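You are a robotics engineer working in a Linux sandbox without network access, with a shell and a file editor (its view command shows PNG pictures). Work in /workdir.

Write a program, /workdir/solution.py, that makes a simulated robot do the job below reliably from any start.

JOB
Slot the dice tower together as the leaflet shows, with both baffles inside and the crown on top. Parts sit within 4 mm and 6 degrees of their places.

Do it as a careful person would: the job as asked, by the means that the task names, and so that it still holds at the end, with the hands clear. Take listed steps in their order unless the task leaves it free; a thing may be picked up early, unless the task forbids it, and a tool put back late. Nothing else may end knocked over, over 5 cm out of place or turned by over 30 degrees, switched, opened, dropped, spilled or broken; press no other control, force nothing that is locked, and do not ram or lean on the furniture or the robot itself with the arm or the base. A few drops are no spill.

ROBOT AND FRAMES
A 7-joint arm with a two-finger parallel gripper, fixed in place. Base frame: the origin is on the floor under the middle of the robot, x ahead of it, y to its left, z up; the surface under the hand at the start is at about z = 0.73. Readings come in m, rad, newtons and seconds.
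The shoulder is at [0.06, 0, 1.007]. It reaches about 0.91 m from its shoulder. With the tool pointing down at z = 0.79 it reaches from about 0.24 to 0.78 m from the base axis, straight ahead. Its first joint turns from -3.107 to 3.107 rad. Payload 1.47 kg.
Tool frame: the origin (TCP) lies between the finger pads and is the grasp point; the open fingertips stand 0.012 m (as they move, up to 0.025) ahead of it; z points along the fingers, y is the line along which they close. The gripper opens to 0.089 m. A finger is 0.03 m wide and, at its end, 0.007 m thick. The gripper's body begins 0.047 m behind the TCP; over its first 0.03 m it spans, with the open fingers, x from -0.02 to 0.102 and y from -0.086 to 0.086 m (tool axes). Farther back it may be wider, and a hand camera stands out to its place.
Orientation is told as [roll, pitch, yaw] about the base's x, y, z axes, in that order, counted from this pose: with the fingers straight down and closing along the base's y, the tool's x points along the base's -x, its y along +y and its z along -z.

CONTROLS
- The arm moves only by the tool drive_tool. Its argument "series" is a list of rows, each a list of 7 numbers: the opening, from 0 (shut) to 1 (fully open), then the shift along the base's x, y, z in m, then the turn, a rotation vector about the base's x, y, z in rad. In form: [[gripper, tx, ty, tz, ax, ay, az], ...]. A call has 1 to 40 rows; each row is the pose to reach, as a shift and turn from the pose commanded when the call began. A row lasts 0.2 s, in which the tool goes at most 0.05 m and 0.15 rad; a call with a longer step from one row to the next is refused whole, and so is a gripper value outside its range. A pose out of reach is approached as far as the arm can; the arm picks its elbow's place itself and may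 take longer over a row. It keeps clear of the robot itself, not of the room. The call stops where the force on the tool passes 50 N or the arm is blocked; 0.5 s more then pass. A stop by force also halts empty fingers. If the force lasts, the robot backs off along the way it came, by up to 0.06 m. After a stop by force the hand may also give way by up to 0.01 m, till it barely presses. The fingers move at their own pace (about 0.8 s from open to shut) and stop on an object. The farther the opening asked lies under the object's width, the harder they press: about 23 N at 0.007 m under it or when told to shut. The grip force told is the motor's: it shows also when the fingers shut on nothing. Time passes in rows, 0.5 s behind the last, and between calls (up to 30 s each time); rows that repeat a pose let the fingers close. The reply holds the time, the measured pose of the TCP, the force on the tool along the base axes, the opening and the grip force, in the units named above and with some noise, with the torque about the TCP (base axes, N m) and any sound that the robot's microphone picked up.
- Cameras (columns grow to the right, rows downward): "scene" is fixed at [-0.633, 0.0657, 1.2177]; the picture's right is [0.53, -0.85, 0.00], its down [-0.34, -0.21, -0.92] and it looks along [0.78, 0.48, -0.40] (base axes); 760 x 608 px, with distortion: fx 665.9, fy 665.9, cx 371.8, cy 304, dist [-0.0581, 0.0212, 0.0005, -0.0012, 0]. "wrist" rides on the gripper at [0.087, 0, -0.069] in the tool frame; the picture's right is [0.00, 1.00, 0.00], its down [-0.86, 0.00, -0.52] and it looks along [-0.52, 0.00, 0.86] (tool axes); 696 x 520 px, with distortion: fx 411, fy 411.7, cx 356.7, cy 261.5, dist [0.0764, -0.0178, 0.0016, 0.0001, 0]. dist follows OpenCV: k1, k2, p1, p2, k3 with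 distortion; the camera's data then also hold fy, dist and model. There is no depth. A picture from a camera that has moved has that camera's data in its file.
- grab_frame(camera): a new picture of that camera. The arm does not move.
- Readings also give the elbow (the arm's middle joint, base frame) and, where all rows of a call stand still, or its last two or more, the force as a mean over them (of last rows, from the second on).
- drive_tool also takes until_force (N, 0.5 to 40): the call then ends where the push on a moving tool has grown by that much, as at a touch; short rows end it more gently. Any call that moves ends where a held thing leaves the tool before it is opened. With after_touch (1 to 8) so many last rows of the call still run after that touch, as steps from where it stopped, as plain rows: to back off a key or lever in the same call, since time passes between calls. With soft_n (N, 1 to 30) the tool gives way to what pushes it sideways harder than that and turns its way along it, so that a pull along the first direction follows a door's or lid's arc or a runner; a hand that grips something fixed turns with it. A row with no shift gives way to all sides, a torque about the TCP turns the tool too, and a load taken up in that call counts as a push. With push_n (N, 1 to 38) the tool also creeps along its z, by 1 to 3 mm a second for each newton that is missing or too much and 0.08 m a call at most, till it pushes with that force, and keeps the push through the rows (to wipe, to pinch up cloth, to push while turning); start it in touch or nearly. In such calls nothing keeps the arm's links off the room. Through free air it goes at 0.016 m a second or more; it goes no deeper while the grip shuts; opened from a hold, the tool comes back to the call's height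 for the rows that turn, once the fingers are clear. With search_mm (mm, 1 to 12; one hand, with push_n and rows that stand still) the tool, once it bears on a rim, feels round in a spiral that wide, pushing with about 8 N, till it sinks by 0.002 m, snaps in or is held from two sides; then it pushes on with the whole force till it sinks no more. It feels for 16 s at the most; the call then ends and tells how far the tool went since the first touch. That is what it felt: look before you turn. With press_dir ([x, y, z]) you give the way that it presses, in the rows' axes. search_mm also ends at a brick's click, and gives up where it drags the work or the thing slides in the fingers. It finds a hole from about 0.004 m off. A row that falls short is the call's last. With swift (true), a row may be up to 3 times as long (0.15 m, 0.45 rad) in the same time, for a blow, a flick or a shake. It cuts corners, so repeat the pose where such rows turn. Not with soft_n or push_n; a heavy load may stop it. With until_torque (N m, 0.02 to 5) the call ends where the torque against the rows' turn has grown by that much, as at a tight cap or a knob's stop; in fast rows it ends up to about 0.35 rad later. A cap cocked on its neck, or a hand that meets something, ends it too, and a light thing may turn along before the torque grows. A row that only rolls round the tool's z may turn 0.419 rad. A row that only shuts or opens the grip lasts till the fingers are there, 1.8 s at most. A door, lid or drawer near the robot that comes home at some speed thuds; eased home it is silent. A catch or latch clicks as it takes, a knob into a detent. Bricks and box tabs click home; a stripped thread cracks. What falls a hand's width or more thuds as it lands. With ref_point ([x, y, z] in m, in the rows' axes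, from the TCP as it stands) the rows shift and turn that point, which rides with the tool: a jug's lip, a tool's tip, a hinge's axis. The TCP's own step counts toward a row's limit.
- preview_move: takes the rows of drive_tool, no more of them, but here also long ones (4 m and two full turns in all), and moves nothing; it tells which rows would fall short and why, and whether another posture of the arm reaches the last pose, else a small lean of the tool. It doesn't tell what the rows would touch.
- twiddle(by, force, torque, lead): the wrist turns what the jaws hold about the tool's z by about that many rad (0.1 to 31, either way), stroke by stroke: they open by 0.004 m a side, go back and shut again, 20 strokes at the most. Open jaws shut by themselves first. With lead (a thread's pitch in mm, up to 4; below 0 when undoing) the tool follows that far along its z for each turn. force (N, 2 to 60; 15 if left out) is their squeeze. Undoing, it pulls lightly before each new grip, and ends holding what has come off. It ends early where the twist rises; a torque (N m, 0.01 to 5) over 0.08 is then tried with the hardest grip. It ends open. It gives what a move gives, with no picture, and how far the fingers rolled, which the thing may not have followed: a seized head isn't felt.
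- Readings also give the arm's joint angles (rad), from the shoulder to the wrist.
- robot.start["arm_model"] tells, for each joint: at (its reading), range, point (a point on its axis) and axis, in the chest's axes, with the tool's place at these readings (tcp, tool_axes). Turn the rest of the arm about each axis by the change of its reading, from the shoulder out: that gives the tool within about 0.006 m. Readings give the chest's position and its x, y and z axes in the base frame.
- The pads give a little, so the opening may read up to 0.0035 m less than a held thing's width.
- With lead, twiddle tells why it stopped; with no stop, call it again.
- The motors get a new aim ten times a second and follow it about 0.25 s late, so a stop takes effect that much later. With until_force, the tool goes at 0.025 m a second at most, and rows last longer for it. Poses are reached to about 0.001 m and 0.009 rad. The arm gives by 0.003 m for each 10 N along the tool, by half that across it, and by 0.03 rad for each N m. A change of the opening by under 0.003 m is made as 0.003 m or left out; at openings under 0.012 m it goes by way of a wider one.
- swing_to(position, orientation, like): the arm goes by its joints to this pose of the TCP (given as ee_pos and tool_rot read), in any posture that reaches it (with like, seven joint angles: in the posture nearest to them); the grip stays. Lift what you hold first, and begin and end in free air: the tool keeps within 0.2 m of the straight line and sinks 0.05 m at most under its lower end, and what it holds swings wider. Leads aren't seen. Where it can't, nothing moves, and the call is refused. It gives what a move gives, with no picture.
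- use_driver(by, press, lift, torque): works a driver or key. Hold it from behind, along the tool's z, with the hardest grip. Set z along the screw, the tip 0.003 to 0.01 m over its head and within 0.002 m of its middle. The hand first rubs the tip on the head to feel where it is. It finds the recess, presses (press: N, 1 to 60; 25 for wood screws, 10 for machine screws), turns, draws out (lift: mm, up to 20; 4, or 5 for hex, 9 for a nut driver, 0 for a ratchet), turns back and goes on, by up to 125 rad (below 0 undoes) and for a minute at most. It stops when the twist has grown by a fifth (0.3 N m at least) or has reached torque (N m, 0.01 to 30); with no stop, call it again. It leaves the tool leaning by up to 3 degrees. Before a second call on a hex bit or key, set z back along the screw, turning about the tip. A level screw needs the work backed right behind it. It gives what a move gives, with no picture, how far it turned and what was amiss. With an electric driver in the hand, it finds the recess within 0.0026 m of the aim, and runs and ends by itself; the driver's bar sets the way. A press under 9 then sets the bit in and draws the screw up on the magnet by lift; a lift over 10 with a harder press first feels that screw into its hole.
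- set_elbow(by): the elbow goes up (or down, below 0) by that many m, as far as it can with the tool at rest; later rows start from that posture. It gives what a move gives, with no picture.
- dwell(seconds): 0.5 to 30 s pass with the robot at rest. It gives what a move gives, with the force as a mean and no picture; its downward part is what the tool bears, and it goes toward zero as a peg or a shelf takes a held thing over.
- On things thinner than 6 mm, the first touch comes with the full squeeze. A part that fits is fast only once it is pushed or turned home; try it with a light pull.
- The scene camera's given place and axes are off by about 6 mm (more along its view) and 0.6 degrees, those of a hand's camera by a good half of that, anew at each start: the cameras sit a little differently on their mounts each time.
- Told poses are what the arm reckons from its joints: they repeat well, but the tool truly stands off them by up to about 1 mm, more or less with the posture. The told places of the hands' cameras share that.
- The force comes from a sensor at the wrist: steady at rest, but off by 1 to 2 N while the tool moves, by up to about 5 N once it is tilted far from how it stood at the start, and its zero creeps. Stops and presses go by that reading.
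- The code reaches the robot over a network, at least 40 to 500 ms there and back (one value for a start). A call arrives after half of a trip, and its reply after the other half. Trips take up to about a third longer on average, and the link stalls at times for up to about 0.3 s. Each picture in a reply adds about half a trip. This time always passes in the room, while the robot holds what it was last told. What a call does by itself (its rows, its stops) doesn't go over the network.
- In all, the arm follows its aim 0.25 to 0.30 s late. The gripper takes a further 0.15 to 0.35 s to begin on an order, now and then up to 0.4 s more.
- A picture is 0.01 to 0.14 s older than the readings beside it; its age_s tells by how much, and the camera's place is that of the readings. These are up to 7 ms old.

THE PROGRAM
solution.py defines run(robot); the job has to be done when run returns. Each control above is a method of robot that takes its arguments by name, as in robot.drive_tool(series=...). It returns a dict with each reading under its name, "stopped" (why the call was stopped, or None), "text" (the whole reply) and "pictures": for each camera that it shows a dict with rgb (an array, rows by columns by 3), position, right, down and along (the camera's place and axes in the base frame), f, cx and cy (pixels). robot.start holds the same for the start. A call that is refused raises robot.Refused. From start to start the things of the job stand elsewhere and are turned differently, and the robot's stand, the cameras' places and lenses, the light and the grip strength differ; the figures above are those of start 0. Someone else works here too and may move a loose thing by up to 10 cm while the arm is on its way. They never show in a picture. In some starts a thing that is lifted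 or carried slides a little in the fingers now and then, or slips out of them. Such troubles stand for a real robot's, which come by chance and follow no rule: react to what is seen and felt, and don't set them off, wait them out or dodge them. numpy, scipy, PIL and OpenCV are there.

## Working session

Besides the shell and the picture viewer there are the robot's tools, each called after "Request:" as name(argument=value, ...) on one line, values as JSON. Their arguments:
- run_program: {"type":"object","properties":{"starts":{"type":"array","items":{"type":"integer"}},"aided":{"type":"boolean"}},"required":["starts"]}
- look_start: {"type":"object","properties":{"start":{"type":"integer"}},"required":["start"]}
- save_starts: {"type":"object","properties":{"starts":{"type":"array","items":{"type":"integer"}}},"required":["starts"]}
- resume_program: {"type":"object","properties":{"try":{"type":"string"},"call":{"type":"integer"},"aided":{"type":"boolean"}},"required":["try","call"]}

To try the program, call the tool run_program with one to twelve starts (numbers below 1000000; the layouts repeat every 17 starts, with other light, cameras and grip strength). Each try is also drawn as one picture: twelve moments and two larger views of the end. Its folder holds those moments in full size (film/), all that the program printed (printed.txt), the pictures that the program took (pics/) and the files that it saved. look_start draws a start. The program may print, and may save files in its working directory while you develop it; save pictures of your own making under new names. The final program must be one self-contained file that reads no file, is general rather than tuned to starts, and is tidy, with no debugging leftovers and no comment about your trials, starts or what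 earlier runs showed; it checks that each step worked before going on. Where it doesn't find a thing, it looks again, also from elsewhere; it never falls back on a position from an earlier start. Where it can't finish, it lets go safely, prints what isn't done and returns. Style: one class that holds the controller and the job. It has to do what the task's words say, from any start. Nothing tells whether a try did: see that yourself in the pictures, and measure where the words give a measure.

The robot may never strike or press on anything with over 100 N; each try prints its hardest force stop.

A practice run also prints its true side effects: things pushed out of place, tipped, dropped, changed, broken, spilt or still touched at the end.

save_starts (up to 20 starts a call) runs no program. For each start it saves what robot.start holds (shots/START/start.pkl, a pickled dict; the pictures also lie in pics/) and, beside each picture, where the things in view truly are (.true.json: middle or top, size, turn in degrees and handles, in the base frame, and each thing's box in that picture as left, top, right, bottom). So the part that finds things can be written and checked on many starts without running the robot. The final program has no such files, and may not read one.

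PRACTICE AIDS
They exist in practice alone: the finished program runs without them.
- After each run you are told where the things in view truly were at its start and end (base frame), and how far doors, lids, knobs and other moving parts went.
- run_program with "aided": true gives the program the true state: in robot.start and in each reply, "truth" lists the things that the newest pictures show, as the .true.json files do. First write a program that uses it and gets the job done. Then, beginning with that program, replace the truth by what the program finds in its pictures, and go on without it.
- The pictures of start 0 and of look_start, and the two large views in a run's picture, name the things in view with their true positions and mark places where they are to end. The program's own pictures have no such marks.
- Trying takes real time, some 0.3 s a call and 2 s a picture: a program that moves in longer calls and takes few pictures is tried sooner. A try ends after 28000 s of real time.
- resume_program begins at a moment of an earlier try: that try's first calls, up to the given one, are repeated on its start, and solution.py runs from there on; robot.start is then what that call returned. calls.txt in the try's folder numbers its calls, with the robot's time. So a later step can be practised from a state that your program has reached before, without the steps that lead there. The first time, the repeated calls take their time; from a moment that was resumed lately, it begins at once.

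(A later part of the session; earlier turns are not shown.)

```bash
cd /workdir/dev; cat src/a_geom.py; cat src/c_arm.py
```

```text
"""Slots the dice tower together: walls, baffles, end panels and crown, in the leaflet's order.

Lengths are in mm and angles in degrees; poses are 4 x 4 matrices in the robot's base frame.
Things are found by fitting their known shapes to the hand camera's pictures.
"""
import contextlib
import functools
import itertools
from types import SimpleNamespace

import cv2
import numpy as np
from numpy.linalg import inv, norm
from scipy.optimize import least_squares
from scipy.sparse.csgraph import dijkstra
from scipy.spatial.transform import Rotation

TABLE, FELT = 730.0, 739.0
SHOULDER = np.array([60.0, 0.0, 1007.0])
POST, POST_HEIGHT = (-105.0, 175.0), 900.0
FOREARM_RADIUS = 68.0
DOWN = np.diag([-1.0, 1.0, -1.0])
UP = np.array([0.0, 0.0, 1.0])
MOST_SETBACKS = 14
SLOPE = 35.0
DRAG_LEANS = ((0, 0), (20, 0), (-20, 0), (40, 0), (-40, 0), (0, 20), (0, -20), (0, 40), (0, -40))
TOWER_X, WALL_Y, GROOVE_Z, WALL_HEIGHT = -55.0, 39.0, 12.0, 210.0
SLOT_ENDS = {-1: (-9.3, 134.1), 1: (9.3, 85.6)}
# Chroma as it differs from that of the racks, and the range of brightness as a share of theirs.
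BIRCH, WALNUT, YELLOW = (0.07, 0.125, 0.36, 1.25), (0.10, 0.07, 0.03, 0.6), (0.09, 0.38, 0.15, 1.3)
BLUE, RED = (-0.19, -0.28, 0.1, 1.2), (0.39, 0.03, 0.1, 1.1)


# ---------------------------------------------------------------- geometry

def pose(x=0.0, y=0.0, z=0.0, yaw=0.0, pitch=0.0, roll=0.0):
    T = np.eye(4)
    T[:3, :3] = Rotation.from_euler("ZYX", [yaw, pitch, roll], degrees=True).as_matrix()
    T[:3, 3] = x, y, z
    return T


def nudge(step):
    """The pose of a shift and a rotation vector."""
    T = pose(*step[:3])
    T[:3, :3] = Rotation.from_rotvec(step[3:], degrees=True).as_matrix()
    return T


def step_of(T):
    return np.r_[T[:3, 3], Rotation.from_matrix(T[:3, :3]).as_rotvec(degrees=True)]


def apart(A, B):
    """Distance and angle between two poses."""
    step = step_of(inv(A) @ B)
    return norm(step[:3]), norm(step[3:])


def carry(T, points):
    return points @ T[:3, :3].T + T[:3, 3]


def unit(vectors):
    return vectors / norm(vectors, axis=-1, keepdims=True)


def heading(vector):
    return np.degrees(np.arctan2(vector[1], vector[0]))


def wrap(angle):
    return (angle + 180.0) % 360.0 - 180.0


def cross2(a, b):
    return a[..., 0] * b[..., 1] - a[..., 1] * b[..., 0]


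def prism(plane, outline, low, high):
    """An outline in the plane 'xy', 'xz' or 'yz', drawn out along the third axis."""
    axes = {"xy": [0, 1, 2], "xz": [0, 2, 1], "yz": [1, 2, 0]}[plane]
    return SimpleNamespace(axes=axes, outline=np.array(outline, float), low=low, high=high)


def block(x0, x1, y0, y1, z0, z1):
    return prism("xy", [(x0, y0), (x1, y0), (x1, y1), (x0, y1)], z0, z1)


def mirrored(half):
    return list(half) + [(-u, v) for u, v in reversed(half)]


def corners(solid):
    """The corners of a prism's two faces."""
    faces = [np.c_[solid.outline, np.full(len(solid.outline), w)] for w in (solid.low, solid.high)]
    return np.array(faces)[..., np.argsort(solid.axes)]


def pierced(solid, starts, ends):
    """Which of the segments pass through the prism."""
    a, d = starts[:, solid.axes], (ends - starts)[:, solid.axes] + [1e-7, 2e-7, 3e-7]
    faces = (np.array([[solid.low], [solid.high]]) - a[:, 2]) / d[:, 2]
    enter, leave = faces.min(0).clip(0, None), faces.max(0).clip(None, 1)
    hits = enter < leave
    sides = np.roll(solid.outline, -1, 0) - solid.outline
    gap, d = solid.outline - a[hits, None, :2], d[hits, None, :2]
    skew = cross2(d, sides)
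    along, on_side = cross2(gap, sides) / skew, cross2(gap, d) / skew
    ahead = (on_side >= 0) & (on_side < 1) & (along > enter[hits, None])
    hits[hits] = (ahead.sum(1) % 2 == 1) | (ahead & (along < leave[hits, None])).any(1)
    return hits


def inside(solids, points):
    return np.any([pierced(solid, points, points) for solid in solids], axis=0)


def bounds(solid):
    points = corners(solid).reshape(-1, 3)
    return np.array([points.min(0), points.max(0)])


def skin(boxes, spacing=10.0):
    """Points all over the faces of the boxes."""
    points = []
    for low, high in boxes:
        axes = [np.linspace(a, b, int((b - a) / spacing) + 2) for a, b in zip(low, high)]
        grid = np.stack(np.meshgrid(*axes), -1).reshape(-1, 3)
        points.append(grid[((grid == low) | (grid == high)).any(1)])
    return np.vstack(points)


def filling(form, count):
    """Points strewn through the shape."""
    points = np.random.default_rng(0).uniform(*form.hull, (12 * count, 3))
    return points[inside(form.solids, points)][:count]


def shape(*solids):
    """A union of prisms, with points and directions along its real edges."""
    points, tangents = [], []
    for solid in solids:
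        faces = corners(solid)
        starts = np.vstack([faces[0], faces[1], faces[0]])
        ends = np.vstack([*np.roll(faces, -1, 1), faces[1]])
        for a, b in zip(starts, ends):
            length = norm(b - a)
            if length > 4.5:
                count = int(np.clip(length / 3, 6, 30))
                points.append(a + np.outer((np.arange(count) + 1) / (count + 1), b - a))
                tangents.append(np.tile((b - a) / length, (count, 1)))
    points, tangents = np.vstack(points), np.vstack(tangents)
    across = np.cross(tangents, [0.31, 0.57, 0.76])
    across *= 0.3 / norm(across, axis=1, keepdims=True)
    filled = sum(inside(solids, points + np.cos(a) * across + np.sin(a) * np.cross(tangents, across))
                 for a in np.arange(16) * np.pi / 8)
    real = (filled != 8) & (filled != 16)
    boxes = np.array([bounds(solid) for solid in solids])
    return SimpleNamespace(solids=solids, points=points[real], tangents=tangents[real], boxes=boxes,
                           hull=np.array([boxes[:, 0].min(0), boxes[:, 1].max(0)]))


# ---------------------------------------------------------------- the things of the job
# A plate's frame lies in the middle of its top edge, with y across its thickness and z up.

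def wall_shape():
    def flank(side):
        x, z = abs(SLOT_ENDS[side][0]), SLOT_ENDS[side][1]
        slot = [(35.7, 19.3), (32.0, 18.2), (2.0, -2.9), (-2.0, 2.9), (29.0, 24.6), (35.7, 32.0)]
        top = [(45, 208.5), (43.5, 210), (40.5, 210), (38.5, 207), (38.5, 174), (31.5, 174),
               (31.5, 207), (29.5, 210)]
        outline = [(45, 0)] + [(x + u, z + v) for u, v in slot] + top
        return [(side * u, v - WALL_HEIGHT) for u, v in outline]
    return shape(prism("xz", flank(1) + flank(-1)[::-1], -3, 3))


def panel_shape(height):
    return shape(block(-35.6, 35.6, -3, 3, -12, 0), block(-49, 49, -3, 3, -36, -12),
                 block(-35.6, 35.6, -3, 3, -height, -36))


def baffle_shape():
    half = [(49, 0), (49, -24), (35.6, -24), (35.6, -39), (32.6, -42)]
    return shape(prism("xz", mirrored(half), -3, 3))


def base_shape():
    grooved = [(56, 0), (56, 31), (44, 31), (42.3, 29), (42.3, 12), (35.7, 12), (35.7, 29), (34, 31)]
    return shape(block(-112, -101, -56, 56, 0, 31), prism("yz", mirrored(grooved), -101, -9),
                 block(-9, 2, -56, 56, 0, 31), prism("xz", [(-84, 31), (-84, 67), (-15, 31)], -32.5, 32.5),
                 block(2, 104, -48, 48, 0, 13), block(2, 104, -56, -48, 0, 35), block(2, 104, 48, 56, 0, 35),
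                 block(104, 112, -56, 56, 0, 35))


def crown_shape():
    def side(end, corner):
        return mirrored([(end, 0), (end, 32), (corner, 32), (corner, 22), (9.7, 22), (9.7, 32)])
    return shape(prism("xz", side(52, 26.4), 43, 49), prism("xz", side(52, 26.4), -49, -43),
                 prism("yz", side(43, 29.3), 46, 52), prism("yz", side(43, 29.3), -52, -46))


def board_shape():
    return shape(block(-300, 300, -180, 180, -9, 0), block(-275, -155, -155, 95, 0, 16),
                 block(155, 275, -155, 95, 0, 16))


def fingertip(opening):
    """How far the fingertips stand ahead of the tool's origin."""
    return 26 - 13 * (opening / 89) ** 2


def finger_solids(opening):
    pad, tip = opening / 2, fingertip(opening)
    links = ((16, pad, pad + 7, tip - 39, tip), (16, pad + 7, pad + 15, tip - 39, tip - 11),
             (16, pad + 2, pad + 21, -50, tip - 39), (8, pad + 21, pad + 31, -50, tip - 48),
             (8, pad + 31, 55 + pad * 0.7, -62, tip - 58))
    return [block(-x, x, *sorted((side * y0, side * y1)), z0, z1)
            for side in (-1, 1) for x, y0, y1, z0, z1 in links]


def hand_solids(opening):
    """The gripper with its camera, and the wrist behind it, in the tool's frame."""
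    return finger_solids(opening) + [
        block(-29, 29, -54, 54, -85, -45), block(-35, 35, -53, 53, -150, -85),
        block(-58, -36, -18, 18, -122, -78), block(76, 112, -14, 14, -102, -63),
        block(36, 90, -6, 6, -135, -98), block(-42, 42, -42, 42, -290, -150)]



@functools.cache
def hand_points(opening):
    return skin([bounds(solid) for solid in hand_solids(opening)], 11)

# ---------------------------------------------------------------- the arm's reach and ways

def told_tool(reply):
    T = pose(*np.multiply(reply["ee_pos"], 1e3))
    T[:3, :3] = Rotation.from_euler("xyz", reply["tool_rot"]).as_matrix() @ DOWN
    return T


def pointing_down(T):
    """The tool pose whose fingers run along the pose's -z, with the camera on its -x side."""
    return T @ pose(pitch=180)


def wrist_of(tools):
    """The middle of the wrist, from the shoulder."""
    return tools[..., :3, 3] - 246.8 * tools[..., :3, 2] - SHOULDER


def reach_margin(tools):
    """How far the tool poses are from a stretched arm, a folded arm, the last joint's stops and the post."""
    axis, wrist = tools[..., :3, 2], wrist_of(tools)
    along = (wrist * axis).sum(-1)
    outward = wrist - along[..., None] * axis
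    twist = np.degrees(np.arctan2((tools[..., :3, 1] * outward).sum(-1), (tools[..., :3, 0] * outward).sum(-1)))
    return np.min([648.8 - np.hypot(along, norm(outward, axis=-1) - 76),
                   norm(wrist[..., :2], axis=-1) - 215, 4 * (172 - np.abs(twist)),
                   4 * (130 - np.degrees(np.arctan2(wrist[..., 1], wrist[..., 0])))], axis=0)


def coordinates(tool):
    """Place, heading and lean of the tool; a straight line between two never overturns the wrist."""
    lean = np.cross(-UP, tool[:3, 2])
    lean *= np.degrees(np.arccos(np.clip(-tool[2, 2], -1, 1))) / (norm(lean) + 1e-12)
    camera = heading(Rotation.from_rotvec(-lean, degrees=True).apply(tool[:3, 0]))
    outward = heading(wrist_of(tool))
    return np.r_[tool[:3, 3], outward + wrap(camera - outward), lean[:2]]


def tools_at(places):
    """The inverse of coordinates, for many."""
    zero = np.zeros(len(places))
    turn = Rotation.from_rotvec(np.c_[places[:, 4:], zero], degrees=True) * Rotation.from_rotvec(
        np.c_[zero, zero, places[:, 3] - 180], degrees=True)
    tools = np.tile(np.eye(4), (len(places), 1, 1))
    tools[:, :3, :3], tools[:, :3, 3] = turn.as_matrix() @ DOWN, places[:, :3]
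    return tools


def between(a, b, shift, turn, eased=False):
    """Tool poses from coordinates a (left out) to b, in steps of at most shift and turn."""
    steps = max(norm(b[:3] - a[:3]) / shift, (abs(b[3] - a[3]) + norm(b[4:] - a[4:])) / turn)
    count = int(steps * 1.5 + 2 if eased else steps + 1)
    share = np.arange(1, count + 1) / count
    return tools_at(a + np.outer(share * share * (3 - 2 * share) if eased else share, b - a))


def box_distance(points, box):
    excess = np.maximum(box[0] - points, points - box[1])
    return norm(excess.clip(0), axis=-1) + excess.max(-1).clip(None, 0)


def room(world, obstacles, limit):
    """For each set of points, how near they come to the table or the obstacles."""
    nearest = np.minimum(world[..., 2].min(1) - TABLE, limit)
    for form, T in obstacles:
        hull = carry(T, np.array(list(itertools.product(*form.hull.T))))
        near = ((world > hull.min(0) - limit) & (world < hull.max(0) + limit)).all(-1)
        if near.any():
            local = carry(inv(T), world[near])
            distance = np.min([box_distance(local, box) for box in form.boxes], axis=0)
            np.minimum.at(nearest, np.nonzero(near)[0], distance)
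    return nearest


def clearance(poses, points, obstacles, limit=40.0):
    """For each pose, the room about the points that ride with it."""
    world = points @ poses[:, :3, :3].transpose(0, 2, 1) + poses[:, None, :3, 3]
    return room(world.astype(np.float32), obstacles, limit)


def forearms(tools):
    """Points in the forearm from the wrist's bend on, for each tool pose, with the elbow at its highest."""
    axis, wrist = tools[:, :3, 2], wrist_of(tools)
    toward = -wrist
    for _ in range(2):
        bend = wrist + 76 * unit(np.cross(axis, np.cross(toward, axis)))
        length, back = norm(bend, axis=1, keepdims=True), -unit(bend)
        cosine = ((length ** 2 + 351 ** 2 - 298 ** 2) / (2 * 351 * length)).clip(-1, 1)
        toward = back * cosine + unit(UP - back[:, 2:] * back) * np.sqrt(1 - cosine ** 2)
    return SHOULDER + np.stack([bend + along * toward for along in (0, 50, 100, 150)], axis=1)


def arm_clearance(tools, points, obstacles, limit=40.0):
    """The room about the points that ride with the tool, and about the forearm, which swings round the post."""
    low = [(form, T) for form, T in obstacles if form.hull[1, 2] < POST_HEIGHT]
    return np.minimum(clearance(tools, points, obstacles, limit),
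                      room(forearms(tools), low, limit + FOREARM_RADIUS) - FOREARM_RADIUS)


def find_way(start, goal, points, obstacles, margin, seed=0):
    """Corners of a short way that stays in reach and keeps the margin, or None."""
    random = np.random.default_rng(seed)
    ends = np.array([coordinates(start), coordinates(goal)])
    end_tools = np.array([start, goal])
    end_room = arm_clearance(end_tools, points, obstacles) - 1.5
    least_reach = min(8.0, reach_margin(end_tools).min() - 2)
    nodes = list(ends)
    for end, tool in zip(ends, end_tools):
        for way in (UP, -tool[:3, 2]):
            nodes += [end + np.r_[way * distance, 0, 0, 0] for distance in (25, 60, 110, 170, 240)]
        for _ in range(40):
            nodes.append(end + np.r_[random.normal(0, 70, 2), random.uniform(0, 50), 0, 0, 0])
    for _ in range(200):
        along, turned = np.clip(random.uniform(-0.2, 1.2, 2), 0, 1)
        node = ends[0] + (ends[1] - ends[0]) * np.repeat([along, turned], 3)
        nodes.append(node + np.r_[random.normal(0, 60, 2), random.uniform(0, 220), 0, 0, 0])
    nodes = np.array(nodes)

    def free(tools):
        from_ends = norm(tools[:, None, :3, 3] - ends[:, :3], axis=2)
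        needed = np.minimum(margin, (end_room + 0.2 * (from_ends - 25).clip(0)).min(1))
        return (reach_margin(tools) > least_reach) & (arm_clearance(tools, points, obstacles) > needed)

    if free(between(*ends, 10, 4)).all():
        return ends
    nodes = np.vstack([ends, nodes[2:][free(tools_at(nodes[2:]))]])
    cost = norm((nodes[:, None] - nodes) * [1, 1, 1, 1.5, 3, 3], axis=2) + 40
    checked = set()
    for _ in range(400):
        previous = dijkstra(cost, indices=1, return_predecessors=True)[1]
        route = [0]
        while route[-1] > 1 or len(route) == 1:
            route.append(previous[route[-1]])
        if route[-1] < 0:
            return None
        for i, j in zip(route, route[1:]):
            if (i, j) not in checked and not free(between(nodes[i], nodes[j], 10, 4)).all():
                cost[i, j] = cost[j, i] = 0
                break
            checked.add((i, j))
        else:
            return nodes[route]
    return None
```

```bash
cd /workdir/dev; sed -n 1,430p src/d_job.py
```

```text
# ---------------------------------------------------------------- the job

class Setback(Exception):
    """A step didn't work; the job looks at how things stand and goes on from there."""


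class DiceTower:
    def __init__(self, robot):
        self.robot = robot
        self.reply = robot.start
        self.commanded, self.opening = self.tool, 89.0
        self.held, self.grip = None, None
        self.mount = inv(self.tool) @ make_view(robot.start["pictures"]["wrist"]).told
        self.mount_error, self.scene_error = np.eye(4), np.eye(4)
        self.rack_colour, self.tower, self.setbacks = None, None, 0
        self.post = (shape(block(-28, 28, -28, 28, 0, POST_HEIGHT)), pose(*POST, TABLE))
        self.unknown = [(shape(block(-1500, 1500, -1500, 1500, 0, 270)), pose(z=TABLE)), self.post]
        self.leaflet = shape(block(-330, 330, 220, 450, 0, 130), block(-330, 330, 260, 450, 0, 260))
        self.board = self.thing("board", "board", board_shape(), None)
        self.base = self.thing("base", "base", base_shape(), WALNUT, spans=(0, 65, 0), lift=50)
        top, wall, baffle = GROOVE_Z + WALL_HEIGHT, wall_shape(), baffle_shape()
        walls = [self.thing(f"{name} side wall", "wall", wall, BIRCH, spans=(0, 6, 0), lift=30,
                            home=pose(215 * side, 80, WALL_HEIGHT), stages=(62, 27, 0), slack=7,
                            seat=pose(TOWER_X, WALL_Y * side, top))
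                 for name, side in (("first", -1), ("second", 1))]
        baffles = [self.thing(f"{name} baffle", "baffle", baffle, YELLOW, spans=(0, 6, 42), lift=30,
                              home=pose(215 * side, -102, 42, 90), stages=(78, 54, 0), slack=25,
                              seat=pose(TOWER_X + SLOT_ENDS[side][0], 0, GROOVE_Z + SLOT_ENDS[side][1],
                                        pitch=side * (90 - SLOPE)) @ pose(z=24, yaw=90))
                   for name, side in (("upper", -1), ("lower", 1))]
        panels = [self.thing(f"{name} end panel", "panel", panel_shape(height), colour, spans=(71.2, 6, 0), lift=30,
                             home=pose(215 * side, 10, height, 90), stages=(height + 12, height - 50, 44, 0),
                             slack=7,
                             seat=pose(TOWER_X + 35 * side, 0, top, 90))
                  for name, colour, side, height in (("blue", BLUE, -1, 187), ("red", RED, 1, 135))]
        self.crown = self.thing("crown", "crown", crown_shape(), WALNUT, spans=(6, 6, 0), lift=45,
                                stages=(34, 21, 4.5), slack=3, seat=pose(TOWER_X, 0, top - 12))
        self.walls, self.plates = walls, walls + baffles + panels
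        self.parts = self.plates + [self.crown]

    @staticmethod
    def thing(name, kind, form, colour, **more):
        """A thing at the pose T. Its spans are its widths between the fingers along its axes; its home is in
        the board's frame, its seat in the base's, and its stages are heights over the seat on the way in."""
        return SimpleNamespace(name=name, kind=kind, shape=form, colour=colour, T=None, placed=False, **more)

    @property
    def tool(self):
        return told_tool(self.reply)

    @property
    def width(self):
        return self.reply["width"] * 1e3

    @property
    def placed(self):
        return [part for part in self.parts if part.placed]

    def known(self, *without):
        return [t for t in (self.board, self.base, *self.parts) if t.T is not None and t not in (self.held, *without)]

    def scenery(self, *without):
        """Shape and pose of everything that is known to stand about."""
        if self.board.T is None:
            return self.unknown
        return [(t.shape, t.T) for t in self.known(*without)] + [(self.leaflet, self.board.T), self.post]

    def outline(self, sag=0):
        """Points on the hand and on what it holds, in the tool's frame, and on where that may slide to."""
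        points = hand_points(round(self.width))
        if self.held is None:
            return points
        load = carry(self.grip, skin(self.held.shape.boxes, 11))
        return np.vstack([points, load, load - sag * self.tool[2, :3]])

    # ---- moving

    def rows(self, tools):
        now = self.commanded
        turns = Rotation.from_matrix(tools[:, :3, :3] @ now[:3, :3].T).as_rotvec()
        return np.c_[np.full(len(tools), self.opening / 89), (tools[:, :3, 3] - now[:3, 3]) / 1e3, turns].tolist()

    def drive(self, tools, **limits):
        """Runs through the tool poses; tells whether it came to the last."""
        for part in np.array_split(tools, -(-len(tools) // 40)):
            self.reply = self.robot.drive_tool(series=self.rows(part), **limits)
            distance, angle = apart(self.tool, part[-1])
            arrived = not self.reply["stopped"] and distance < 6 and angle < 2.5
            # The commanded pose is only known by reckoning, so it is kept drawn toward the measured one.
            trust = 0 if "push_n" in limits else arrived * (0.6 if distance < 2 else 0.75)
            self.commanded = self.tool @ nudge(step_of(inv(self.tool) @ part[-1]) * trust)
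            self.check_load()
            if not arrived:
                return False
        return True

    def check_load(self):
        if self.held is not None and self.reply["stopped"]:
            self.reply = self.robot.dwell(seconds=1.0)
        if self.held is not None and abs(self.width - self.span(self.held, inv(self.grip))) > 3.8:
            lost, self.held = self.held, None
            raise Setback(f"the {lost.name} slipped out of the fingers")

    def glide(self, goal, speed=60.0, **limits):
        """A straight move at about that many mm a second."""
        tools = between(coordinates(self.tool), coordinates(goal), speed / 5, 4, eased=not limits)
        return self.drive(np.array([*tools, goal]), **limits)

    def travel(self, goal):
        """Goes to the tool pose by a way that keeps the hand and its load clear of everything."""
        for attempt, (margin, sag) in enumerate(((22, 14), (16, 14), (16, 0), (12, 0), (8, 0))):
            way = find_way(self.tool, goal, self.outline(sag), self.scenery(), margin, attempt + 5 * self.setbacks)
            if way is None:
                continue
            shift, turn = (45, 8) if self.held is None else (30, 6)
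            tools = np.vstack([between(a, b, shift, turn, eased=True) for a, b in zip(way, way[1:])])
            if not self.drive(np.array([*tools, goal])):
                raise Setback("the arm was held up on its way")
            return
        raise Setback("the arm found no way to a pose")

    def swing_elbow(self, out):
        """Goes to free air, and there swings the elbow out past the post or upright."""
        facing = np.clip(coordinates(self.tool)[3], 0, 170)
        self.travel(tools_at(np.array([[*(SHOULDER + [40, 560, 90]), facing, 0, 0]]))[0])
        like = [0.7, 0.5, 1.2, 1.2, -0.5, 1.7] if out else [1.5, 0.3, 0.0, 1.3, 0.0, 1.6]
        self.reply = self.robot.swing_to(position=list(self.reply["ee_pos"]), orientation=list(self.reply["tool_rot"]),
                                         like=[*like, self.reply["joint angles"][6]])
        self.commanded = self.tool
        self.check_load()

    def place_elbow(self, tools):
        """Has the elbow out if the tool poses lie behind the post, and upright if they don't."""
        behind = max(heading(wrist_of(tool)) for tool in tools) > 103
        joints = self.reply["joint angles"]
        swung = joints[1] * np.sin(joints[2])
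        if not ((joints[1] > 0 and swung > 0.35) if behind else abs(swung) < 0.25):
            self.swing_elbow(behind)

    def set_opening(self, opening):
        self.opening = opening
        self.drive(np.array([self.commanded] * 3))

    # ---- looking

    def snap(self):
        view = make_view(self.robot.grab_frame(camera="wrist")["pictures"]["wrist"])
        view.T, view.tool = view.told @ self.mount_error, view.told @ inv(self.mount)
        view.riders = [(shape(*finger_solids(self.width)), view.tool)]
        if self.held is not None:
            view.riders.append((self.held.shape, view.tool @ self.grip))
        return view

    def overview(self):
        view = make_view(self.robot.grab_frame(camera="scene")["pictures"]["scene"])
        view.T = self.scene_error @ view.told
        view.riders = [(shape(*hand_solids(self.width)), self.tool)]
        return view

    def look(self, point, distance, bearing, elevation):
        """A picture of the point from about that side; bearing 0 is the robot's side."""
        toward = heading(SHOULDER - point) + bearing
        now, choices = coordinates(self.tool), []
        for aside, higher, farther in itertools.product((0, -15, 15, -35, 35, -70, 70), (0, 10, 22), (0, 50, 110, 180)):
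            sight = pose(*point, toward + aside, -min(elevation + higher, 89)) @ pose(distance + farther, pitch=-90)
            for roll in range(0, 360, 15):
                tool = sight @ pose(yaw=roll) @ inv(self.mount)
                place = coordinates(tool)
                cost = norm(place[4:]) + 0.08 * abs(place[3] - now[3]) + abs(aside) + 1.5 * higher + farther / 4
                if reach_margin(tool) > 30 and norm(place[4:]) < 50 and heading(wrist_of(tool)) < 108:
                    choices.append((cost, tool))
        outline, scenery = self.outline(), self.scenery()
        for _, tool in sorted(choices, key=lambda choice: choice[0]):
            if arm_clearance(tool[None], outline, scenery)[0] > 28:
                if self.held is None and heading(wrist_of(tool)) > 103:
                    self.place_elbow([tool])
                self.travel(tool)
                return self.snap()
        raise Setback("there is no place to look from")

    def refit(self, things, views, spread, frame=None, least=0.5):
        """Fits the things, as one, to the views; they keep their poses unless they are seen well."""
        result = fit([(t.shape, t.T) for t in things], things[0].T if frame is None else frame, views, spread,
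                     self.scenery(*things))
        result.good = result.share > least and result.count > 40
        if result.good:
            for t in things:
                t.T = result.motion @ t.T
        return result

    def survey(self):
        """Looks over the board, calibrates the cameras there and finds everything that is on it."""
        if self.held is None:
            self.set_opening(89)
        centre = self.rough_board() if self.board.T is None else self.board.T[:3, 3]
        outward = heading(centre - SHOULDER) - 90
        # Each survey looks from other places than the one before.
        wider, turned = (1, 1.5, 0.7, 1.9)[self.setbacks % 4], (0, -15, 15)[self.setbacks % 3]
        views = [self.look(carry(pose(*centre, outward), np.array([x, y, 0]) * wider), distance, bearing + turned, rise)
                 for x, y, distance, bearing, rise in ((110, 0, 400, 100, 72), (0, 0, 530, 0, 85),
                                                       (-50, -40, 420, 45, 58), (50, 40, 440, -45, 58),
                                                       (-110, 0, 400, -100, 72))]
        self.calibrate(views)
        if self.board.T is None or not self.refit([self.board], views, (2, 2, 2, 0.05, 0.05, 0.4), least=0.3).good:
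            self.find_board(views, centre, outward)
        loose = [thing for thing in (self.base, self.crown) if not thing.placed and thing is not self.held]
        for thing in loose:
            self.locate(thing, views)
        views += [self.look(centre if thing.T is None else thing.T[:3, 3], 290, bearing + turned, 55)
                  for thing, bearing in ((self.base, -60), (self.crown, 180), (self.base, 60))]
        self.calibrate(views)
        self.refit([self.board], views, (2, 2, 2, 0.05, 0.05, 0.4), least=0.35)
        for thing in loose + [plate for plate in self.plates if not plate.placed and plate is not self.held]:
            if not self.locate(thing, views) and not self.search(thing, views):
                raise Setback(f"the {thing.name} wasn't found")
            thing.placed = thing is not self.base and self.seated(thing)
        things = [(t.shape, t.T) for t in self.known()]
        result = fit(things, self.board.T @ pose(z=60), [self.overview()], (12, 12, 12, 0.6, 0.6, 0.6), [self.post])
        self.scene_error = inv(result.motion) @ self.scene_error

    def calibrate(self, views):
        if self.held is None:
            self.mount_error = hand_eye(views)
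        for view in views:
            view.T = view.told @ self.mount_error

    def rough_board(self):
        """The middle of the green felt, from both cameras."""
        views = [self.overview(), self.snap()]
        image, grid = top_view(views, np.r_[SHOULDER[:2], FELT], 1000, 10, lambda rgb: greenness(rgb).clip(0))
        return best_places(image, grid, lambda x, y: rectangle(x, y, 300, 180), 360, range(0, 180, 15), 1)[0][1][:3, 3]

    def find_board(self, views, centre, outward):
        """Finds the board; the plates are taken to stand on it as they did, at first in their racks."""
        before = self.board.T
        image, grid = top_view(views, centre, 520, 5, greenness)
        self.board.T = best_places(image, grid, board_pattern, 400, outward + np.arange(-88, 90, 2), 1)[0][1]
        self.refit([self.board], views, (6, 6, 1, 0.05, 0.05, 1.5), least=0.2)
        if not self.refit([self.board], views, (2, 2, 1, 0.05, 0.05, 0.4), least=0.3).good:
            self.board.T = before
            raise Setback("the board wasn't found")
        for plate in self.plates:
            plate.T = self.board.T @ (plate.home if before is None or plate.T is None else inv(before) @ plate.T)
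        self.refit([self.board, *self.plates], views, (2, 2, 1, 0.05, 0.05, 0.4), least=0.42)
        racks = carry(self.board.T, np.array([[[x, y, 16] for x in (-175, 175) for y in range(-140, 60, 10)]]))
        colours = np.vstack([sample(view.rgb, project(view, racks))[0][visible(view, racks[0], self.scenery())]
                             for view in views])
        self.rack_colour = np.median(colours, axis=0)

    def brownness(self, rgb):
        red = chroma(rgb)[0] - chroma(self.rack_colour)[0]
        return np.clip((red - 0.02) / 0.05, -1, 1) * (red < 0.3)

    def buried(self, thing, T):
        """How much of the thing would lie within other things at this pose, unless it stands in a slot."""
        if abs(T[2, 2]) > 0.98 and thing in self.plates or thing is self.base or thing.placed:
            return 0.0
        body = carry(T, filling(thing.shape, 200)) + 2 * UP
        within = [inside(form.solids, carry(inv(P), body)) for form, P in self.scenery(thing) if form is not self.leaflet]
        return np.any([body[:, 2] < TABLE, *within], axis=0).mean()

    def best_guess(self, thing, guesses, views, spread, least):
        """Gives the thing the guessed pose that fits the views best; tells whether any fits."""
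        riders = self.placed if thing is self.base else []
        others, results = self.scenery(thing, *riders), [(least, None)]
        for guess in guesses:
            for _ in range(2):
                group = [(thing.shape, guess)] + [(part.shape, guess @ part.seat) for part in riders]
                result = fit(group, guess @ pose(*thing.shape.hull.mean(0)), views, spread, others)
                guess = result.motion @ guess
            results.append((result.share * min(result.count / 200, 1) - self.buried(thing, guess), guess))
        thing.T = max(results, key=lambda result: result[0])[1]
        for part in riders:
            part.T = None if thing.T is None else thing.T @ part.seat
        return thing.T is not None

    def locate(self, thing, views):
        """Finds a plate where it was last seen, and the base or the crown wherever it stands upright."""
        guesses = [] if thing.T is None else [thing.T]
        if thing.kind not in ("base", "crown"):
            return self.best_guess(thing, guesses, views, (1, 2, 1, 1, 0.4, 0.5), 0.5)
        pattern, level, turns, spread = ((base_pattern, 30, 360, (4, 4, 0.5, 0.05, 0.05, 2.5)) if thing is self.base
                                         else (crown_pattern, 20, 90, (3, 3, 3, 4, 4, 3)))
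        others = self.scenery(thing, *self.placed) if thing is self.base else self.scenery(thing)
        image, grid = top_view(views, self.board.T[:3, 3] + UP * level, 420, 3, self.brownness, others)
        guesses += [T @ pose(z=-level, yaw=turn) for score, T in best_places(image, grid, pattern, 150, range(0, turns, 4), 3)
                    for turn in ((0,) if thing is self.base else (0, 90)) if score > 0.25]
        return (self.best_guess(thing, guesses, views, spread, 0.55)
                or self.best_guess(thing, guesses, views, (5, 5, 6, 5, 5, 3), 0.48))

    def search(self, thing, views):
        """Finds a thing by its colour, however it has fallen, and measures it from close by."""
        things, masks = [t for t in self.known(thing) if t is not self.board], []
        alike = [t for t in things if norm(np.subtract(t.colour, thing.colour)[:2]) < 0.27]
        for view in views:
            mask = likeness(cv2.GaussianBlur(view.rgb, None, 1.2), thing.colour, self.rack_colour)
            mask[silhouette(view, [(t.shape, t.T) for t in things] + view.riders) & (mask < 0)] = 0
            mask[silhouette(view, [(t.shape, t.T) for t in alike])] = 0
            masks.append(mask)
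        guesses = [T for _, T in likely_poses(thing.shape, views, masks, self.board.T, 10)]
        return self.best_guess(thing, guesses, views, (3, 3, 3, 3, 3, 3), 0.4) and self.examine(thing, views)

    def examine(self, thing, views=()):
        """Measures a thing that lies or leans somewhere, and which way round it is."""
        middle = thing.shape.hull.mean(0)
        views = [*views, *(self.look(carry(thing.T, middle), 250, bearing, 60) for bearing in (-70, 70))]
        turns = [pose(), pose(pitch=180), pose(roll=180), pose(yaw=90 if thing is self.crown else 180)]
        guesses = [thing.T @ pose(*middle) @ turn @ pose(*-middle) for turn in turns]
        return self.best_guess(thing, guesses, views, (2, 2, 2, 2, 2, 2), 0.5)

    def inspect_tower(self):
        """Measures the base and what stands in it; a part that isn't in its place is to be set anew."""
        placed = self.placed
        point = carry(self.base.T, np.array([TOWER_X, 0, 135] if placed else [-25, 0, 30]))
        side = np.sign(self.reply["joint angles"][6]) or 1
        views = [self.look(point, 290 if placed else 270, side * bearing, 48) for bearing in (40, 120)]
        if not self.refit([self.base], views, (3, 3, 0.7, 0.1, 0.1, 1.5), least=0.45).good:
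            raise Setback("the base isn't where it was")
        for part in placed:
            part.T = self.base.T @ part.seat
        for part in placed:
            spread = (3, 3, 4, 3, 3, 1.5) if part is self.crown else (1.5, 3, 4, 1.2, 0.7, 0.7)
            seen = self.refit([part], views, spread)
            if part.kind == placed[-1].kind and not (self.seated(part) and (seen.good or seen.count < 80)):
                part.placed = False
                raise Setback(f"the {part.name} isn't in its place")
        steps = [step_of(inv(self.base.T) @ wall.T @ inv(wall.seat)) for wall in self.walls if wall.placed]
        self.tower = self.base.T @ nudge(np.mean(steps, axis=0)) if len(steps) == 2 else self.base.T

    def offset(self, part):
        """Shift and turn of a part from its seat, whichever way round it is."""
        steps = [step_of(inv(self.base.T @ part.seat) @ part.T @ pose(yaw=turn)) for turn in (0, 180)]
        return min(steps, key=lambda step: norm(step[3:]))

    def seated(self, part):
        """Until the crown is on, the walls may lean in their grooves and take the other parts along."""
        step = self.offset(part)
        return abs(step[2]) < 3.2 and norm(step[:3]) < (3.8 if part is self.crown else 9) and norm(step[3:]) < 4

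    # ---- choosing grips and places

    @staticmethod
    def span(thing, grasp):
        return thing.spans[np.abs(grasp[:3, 1]).argmax()]

    def gape(self, thing, grasp):
        span = self.span(thing, grasp)
        return 16 if span == 6 else min(89, round(span) + (20 if thing is self.base else 9))

    @staticmethod
    def grips(thing):
        """Ways to hold the thing for setting it: (cost, the tool's pose in the thing's frame)."""
        if thing.kind == "base":
            return [(abs(lean), pointing_down(pose(-58, 0, 52, turn, lean)))
                    for turn in (0, 180) for lean in (0, 12, -12, 24, -24)]
        if thing.kind == "crown":
            return [(abs(lean), pointing_down(pose(yaw=side) @ pose(0, 49 if side % 180 else 46, 0, turn)
                                              @ pose(-lean / 3, 0, 9 + abs(lean) / 4, 0, lean) @ pose(z=26)))
                    for side in (0, 90, 180, 270) for turn in (0, 180) for lean in (0, 10, -10, 25, -25, 45, -45)]
        if thing.kind == "baffle":
            return [(0, pointing_down(pose(0, 0, 3, turn))) for turn in (0, 180)]
        return [(max(lean, -2 * lean) + 24 - depth, pointing_down(pose(0, 0, 0.2 * abs(lean) - depth, turn, lean)))
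                for turn in (0, 180) for lean in (0, 8, 16, 24, 32, -8, -20, -32) for depth in (24, 16, 8)]

    def makeshift_grips(self, thing):
        """Ways to get hold of a fallen part: the crown from below, a plate at any edge or across two edges."""
        middle = pose(*thing.shape.hull.mean(0))
        if thing is self.crown:
            return [(cost, middle @ pose(pitch=180) @ inv(middle) @ grasp) for cost, grasp in self.grips(thing)]
        half_x, _, half_z = np.ptp(thing.shape.hull, axis=0) / 2
        grips = []
        for side, turn, lean in itertools.product((0, 90, 180, 270), (0, 180), (0, 25, -25, 50, -50)):
            edge = half_z if side in (0, 180) else 35.6 if thing.kind == "panel" else min(half_x, 45)
            at = middle @ pose(pitch=side) @ pose(z=edge - 3, yaw=turn, pitch=lean)
            grips.append((abs(lean) / 2, pointing_down(at)))
        if thing.kind == "wall":  # It is wider than the fingers open.
            return grips
        baffle = thing.kind == "baffle"
        tip = fingertip(thing.spans[2 if baffle else 0])
        for face, turn, lean, along, deeper in itertools.product(
                (90, -90), (0, 180), (0, 15, -15, 30, -30, 45, -45), (0, 15, -15, -30), (0, 8)):
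            at = middle @ (pose(along, roll=face) if baffle else pose(z=along, roll=face) @ pose(yaw=90))
            height = 15 * np.sin(np.radians(abs(lean))) - 2.6 - deeper
            grips.append((abs(lean) + abs(along) / 2 - deeper,
                          pointing_down(at @ pose(z=height, yaw=turn, pitch=lean) @ pose(z=tip))))
        return grips

    def rests(self, part):
        """Where a fallen part can be put for a better grip: a plate in a rack or on the tower, the crown on its side."""
        middle = pose(*-part.shape.hull.mean(0))
        if part is self.crown:
            return [self.board.T @ pose(215 * rack, -30, 16 + (52 if side else 49), yaw, roll=roll) @ pose(yaw=side) @ middle
                    for rack in (1, -1) for yaw in (0, 90, 180, 270) for roll in (90, -90) for side in (0, 90)]
        others, body = self.scenery(part, self.board), skin(part.shape.boxes)
        slots = [T for T in self.slots(part) if clearance(T[None], body, others)[0] > 5]
        if part.kind == "wall":
            return slots
        # A baffle bridges the walls with its length, a panel with its height; the edge to be gripped juts out.
        ahead, yaws = (pose(22), (60, 75, 90, 105, 120)) if part.kind == "baffle" else (pose(y=-18), (-40, -20, 0, 20, 40))
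        return slots + [self.tower @ pose(TOWER_X, 0, GROOVE_Z + WALL_HEIGHT + 3, turn) @ ahead @ pose(yaw=yaw, roll=90)
                        @ pose(yaw=flip) @ middle for turn in (0, 180) for yaw in yaws for flip in (0, 180)]

    def slots(self, plate):
        """The poses in which the plate can stand in either rack."""
        return [self.board.T @ pose(shift) @ plate.home @ pose(yaw=turn)
                for shift in (0, -2 * plate.home[0, 3]) for turn in (0, 180)]

    def racked(self, thing):
        return thing in self.plates and any(np.hypot(*apart(thing.T, T)) < 8 for T in self.slots(thing))

    def in_tower(self, part):
        return norm(self.offset(part)) < 45

    @staticmethod
    def ease(tools, opening, obstacles):
        """The lesser of the room about the hand and the reach to spare, up to 25; the fingertips need less."""
        tools, points = np.array(tools), hand_points(round(opening))
        reach, tips = reach_margin(tools).min(), points[:, 2] > fingertip(opening) - 14
        return reach if reach < 0 else min(25, reach, arm_clearance(tools, points[~tips], obstacles, 25).min(),
                                           6 * clearance(tools, points[tips], obstacles, 5).min())

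    def way_out(self, thing, T):
        """The straight move that frees the thing from what it stands in or lies under, with least rubbing."""
        body, others = carry(T, filling(thing.shape, 300)), self.scenery(thing)
        ways = [T[:3, 2], UP] + [side * T[:3, axis] + rise * UP for rise in (1, 0.2) for axis in (2, 0) for side in (1, -1)]
        lengths, choices = np.arange(5.0, 240, 5), []
        for way in (way / norm(way) for way in ways if way[2] > 0.1):
            moves = np.array([pose(*way * length) for length in lengths])
```

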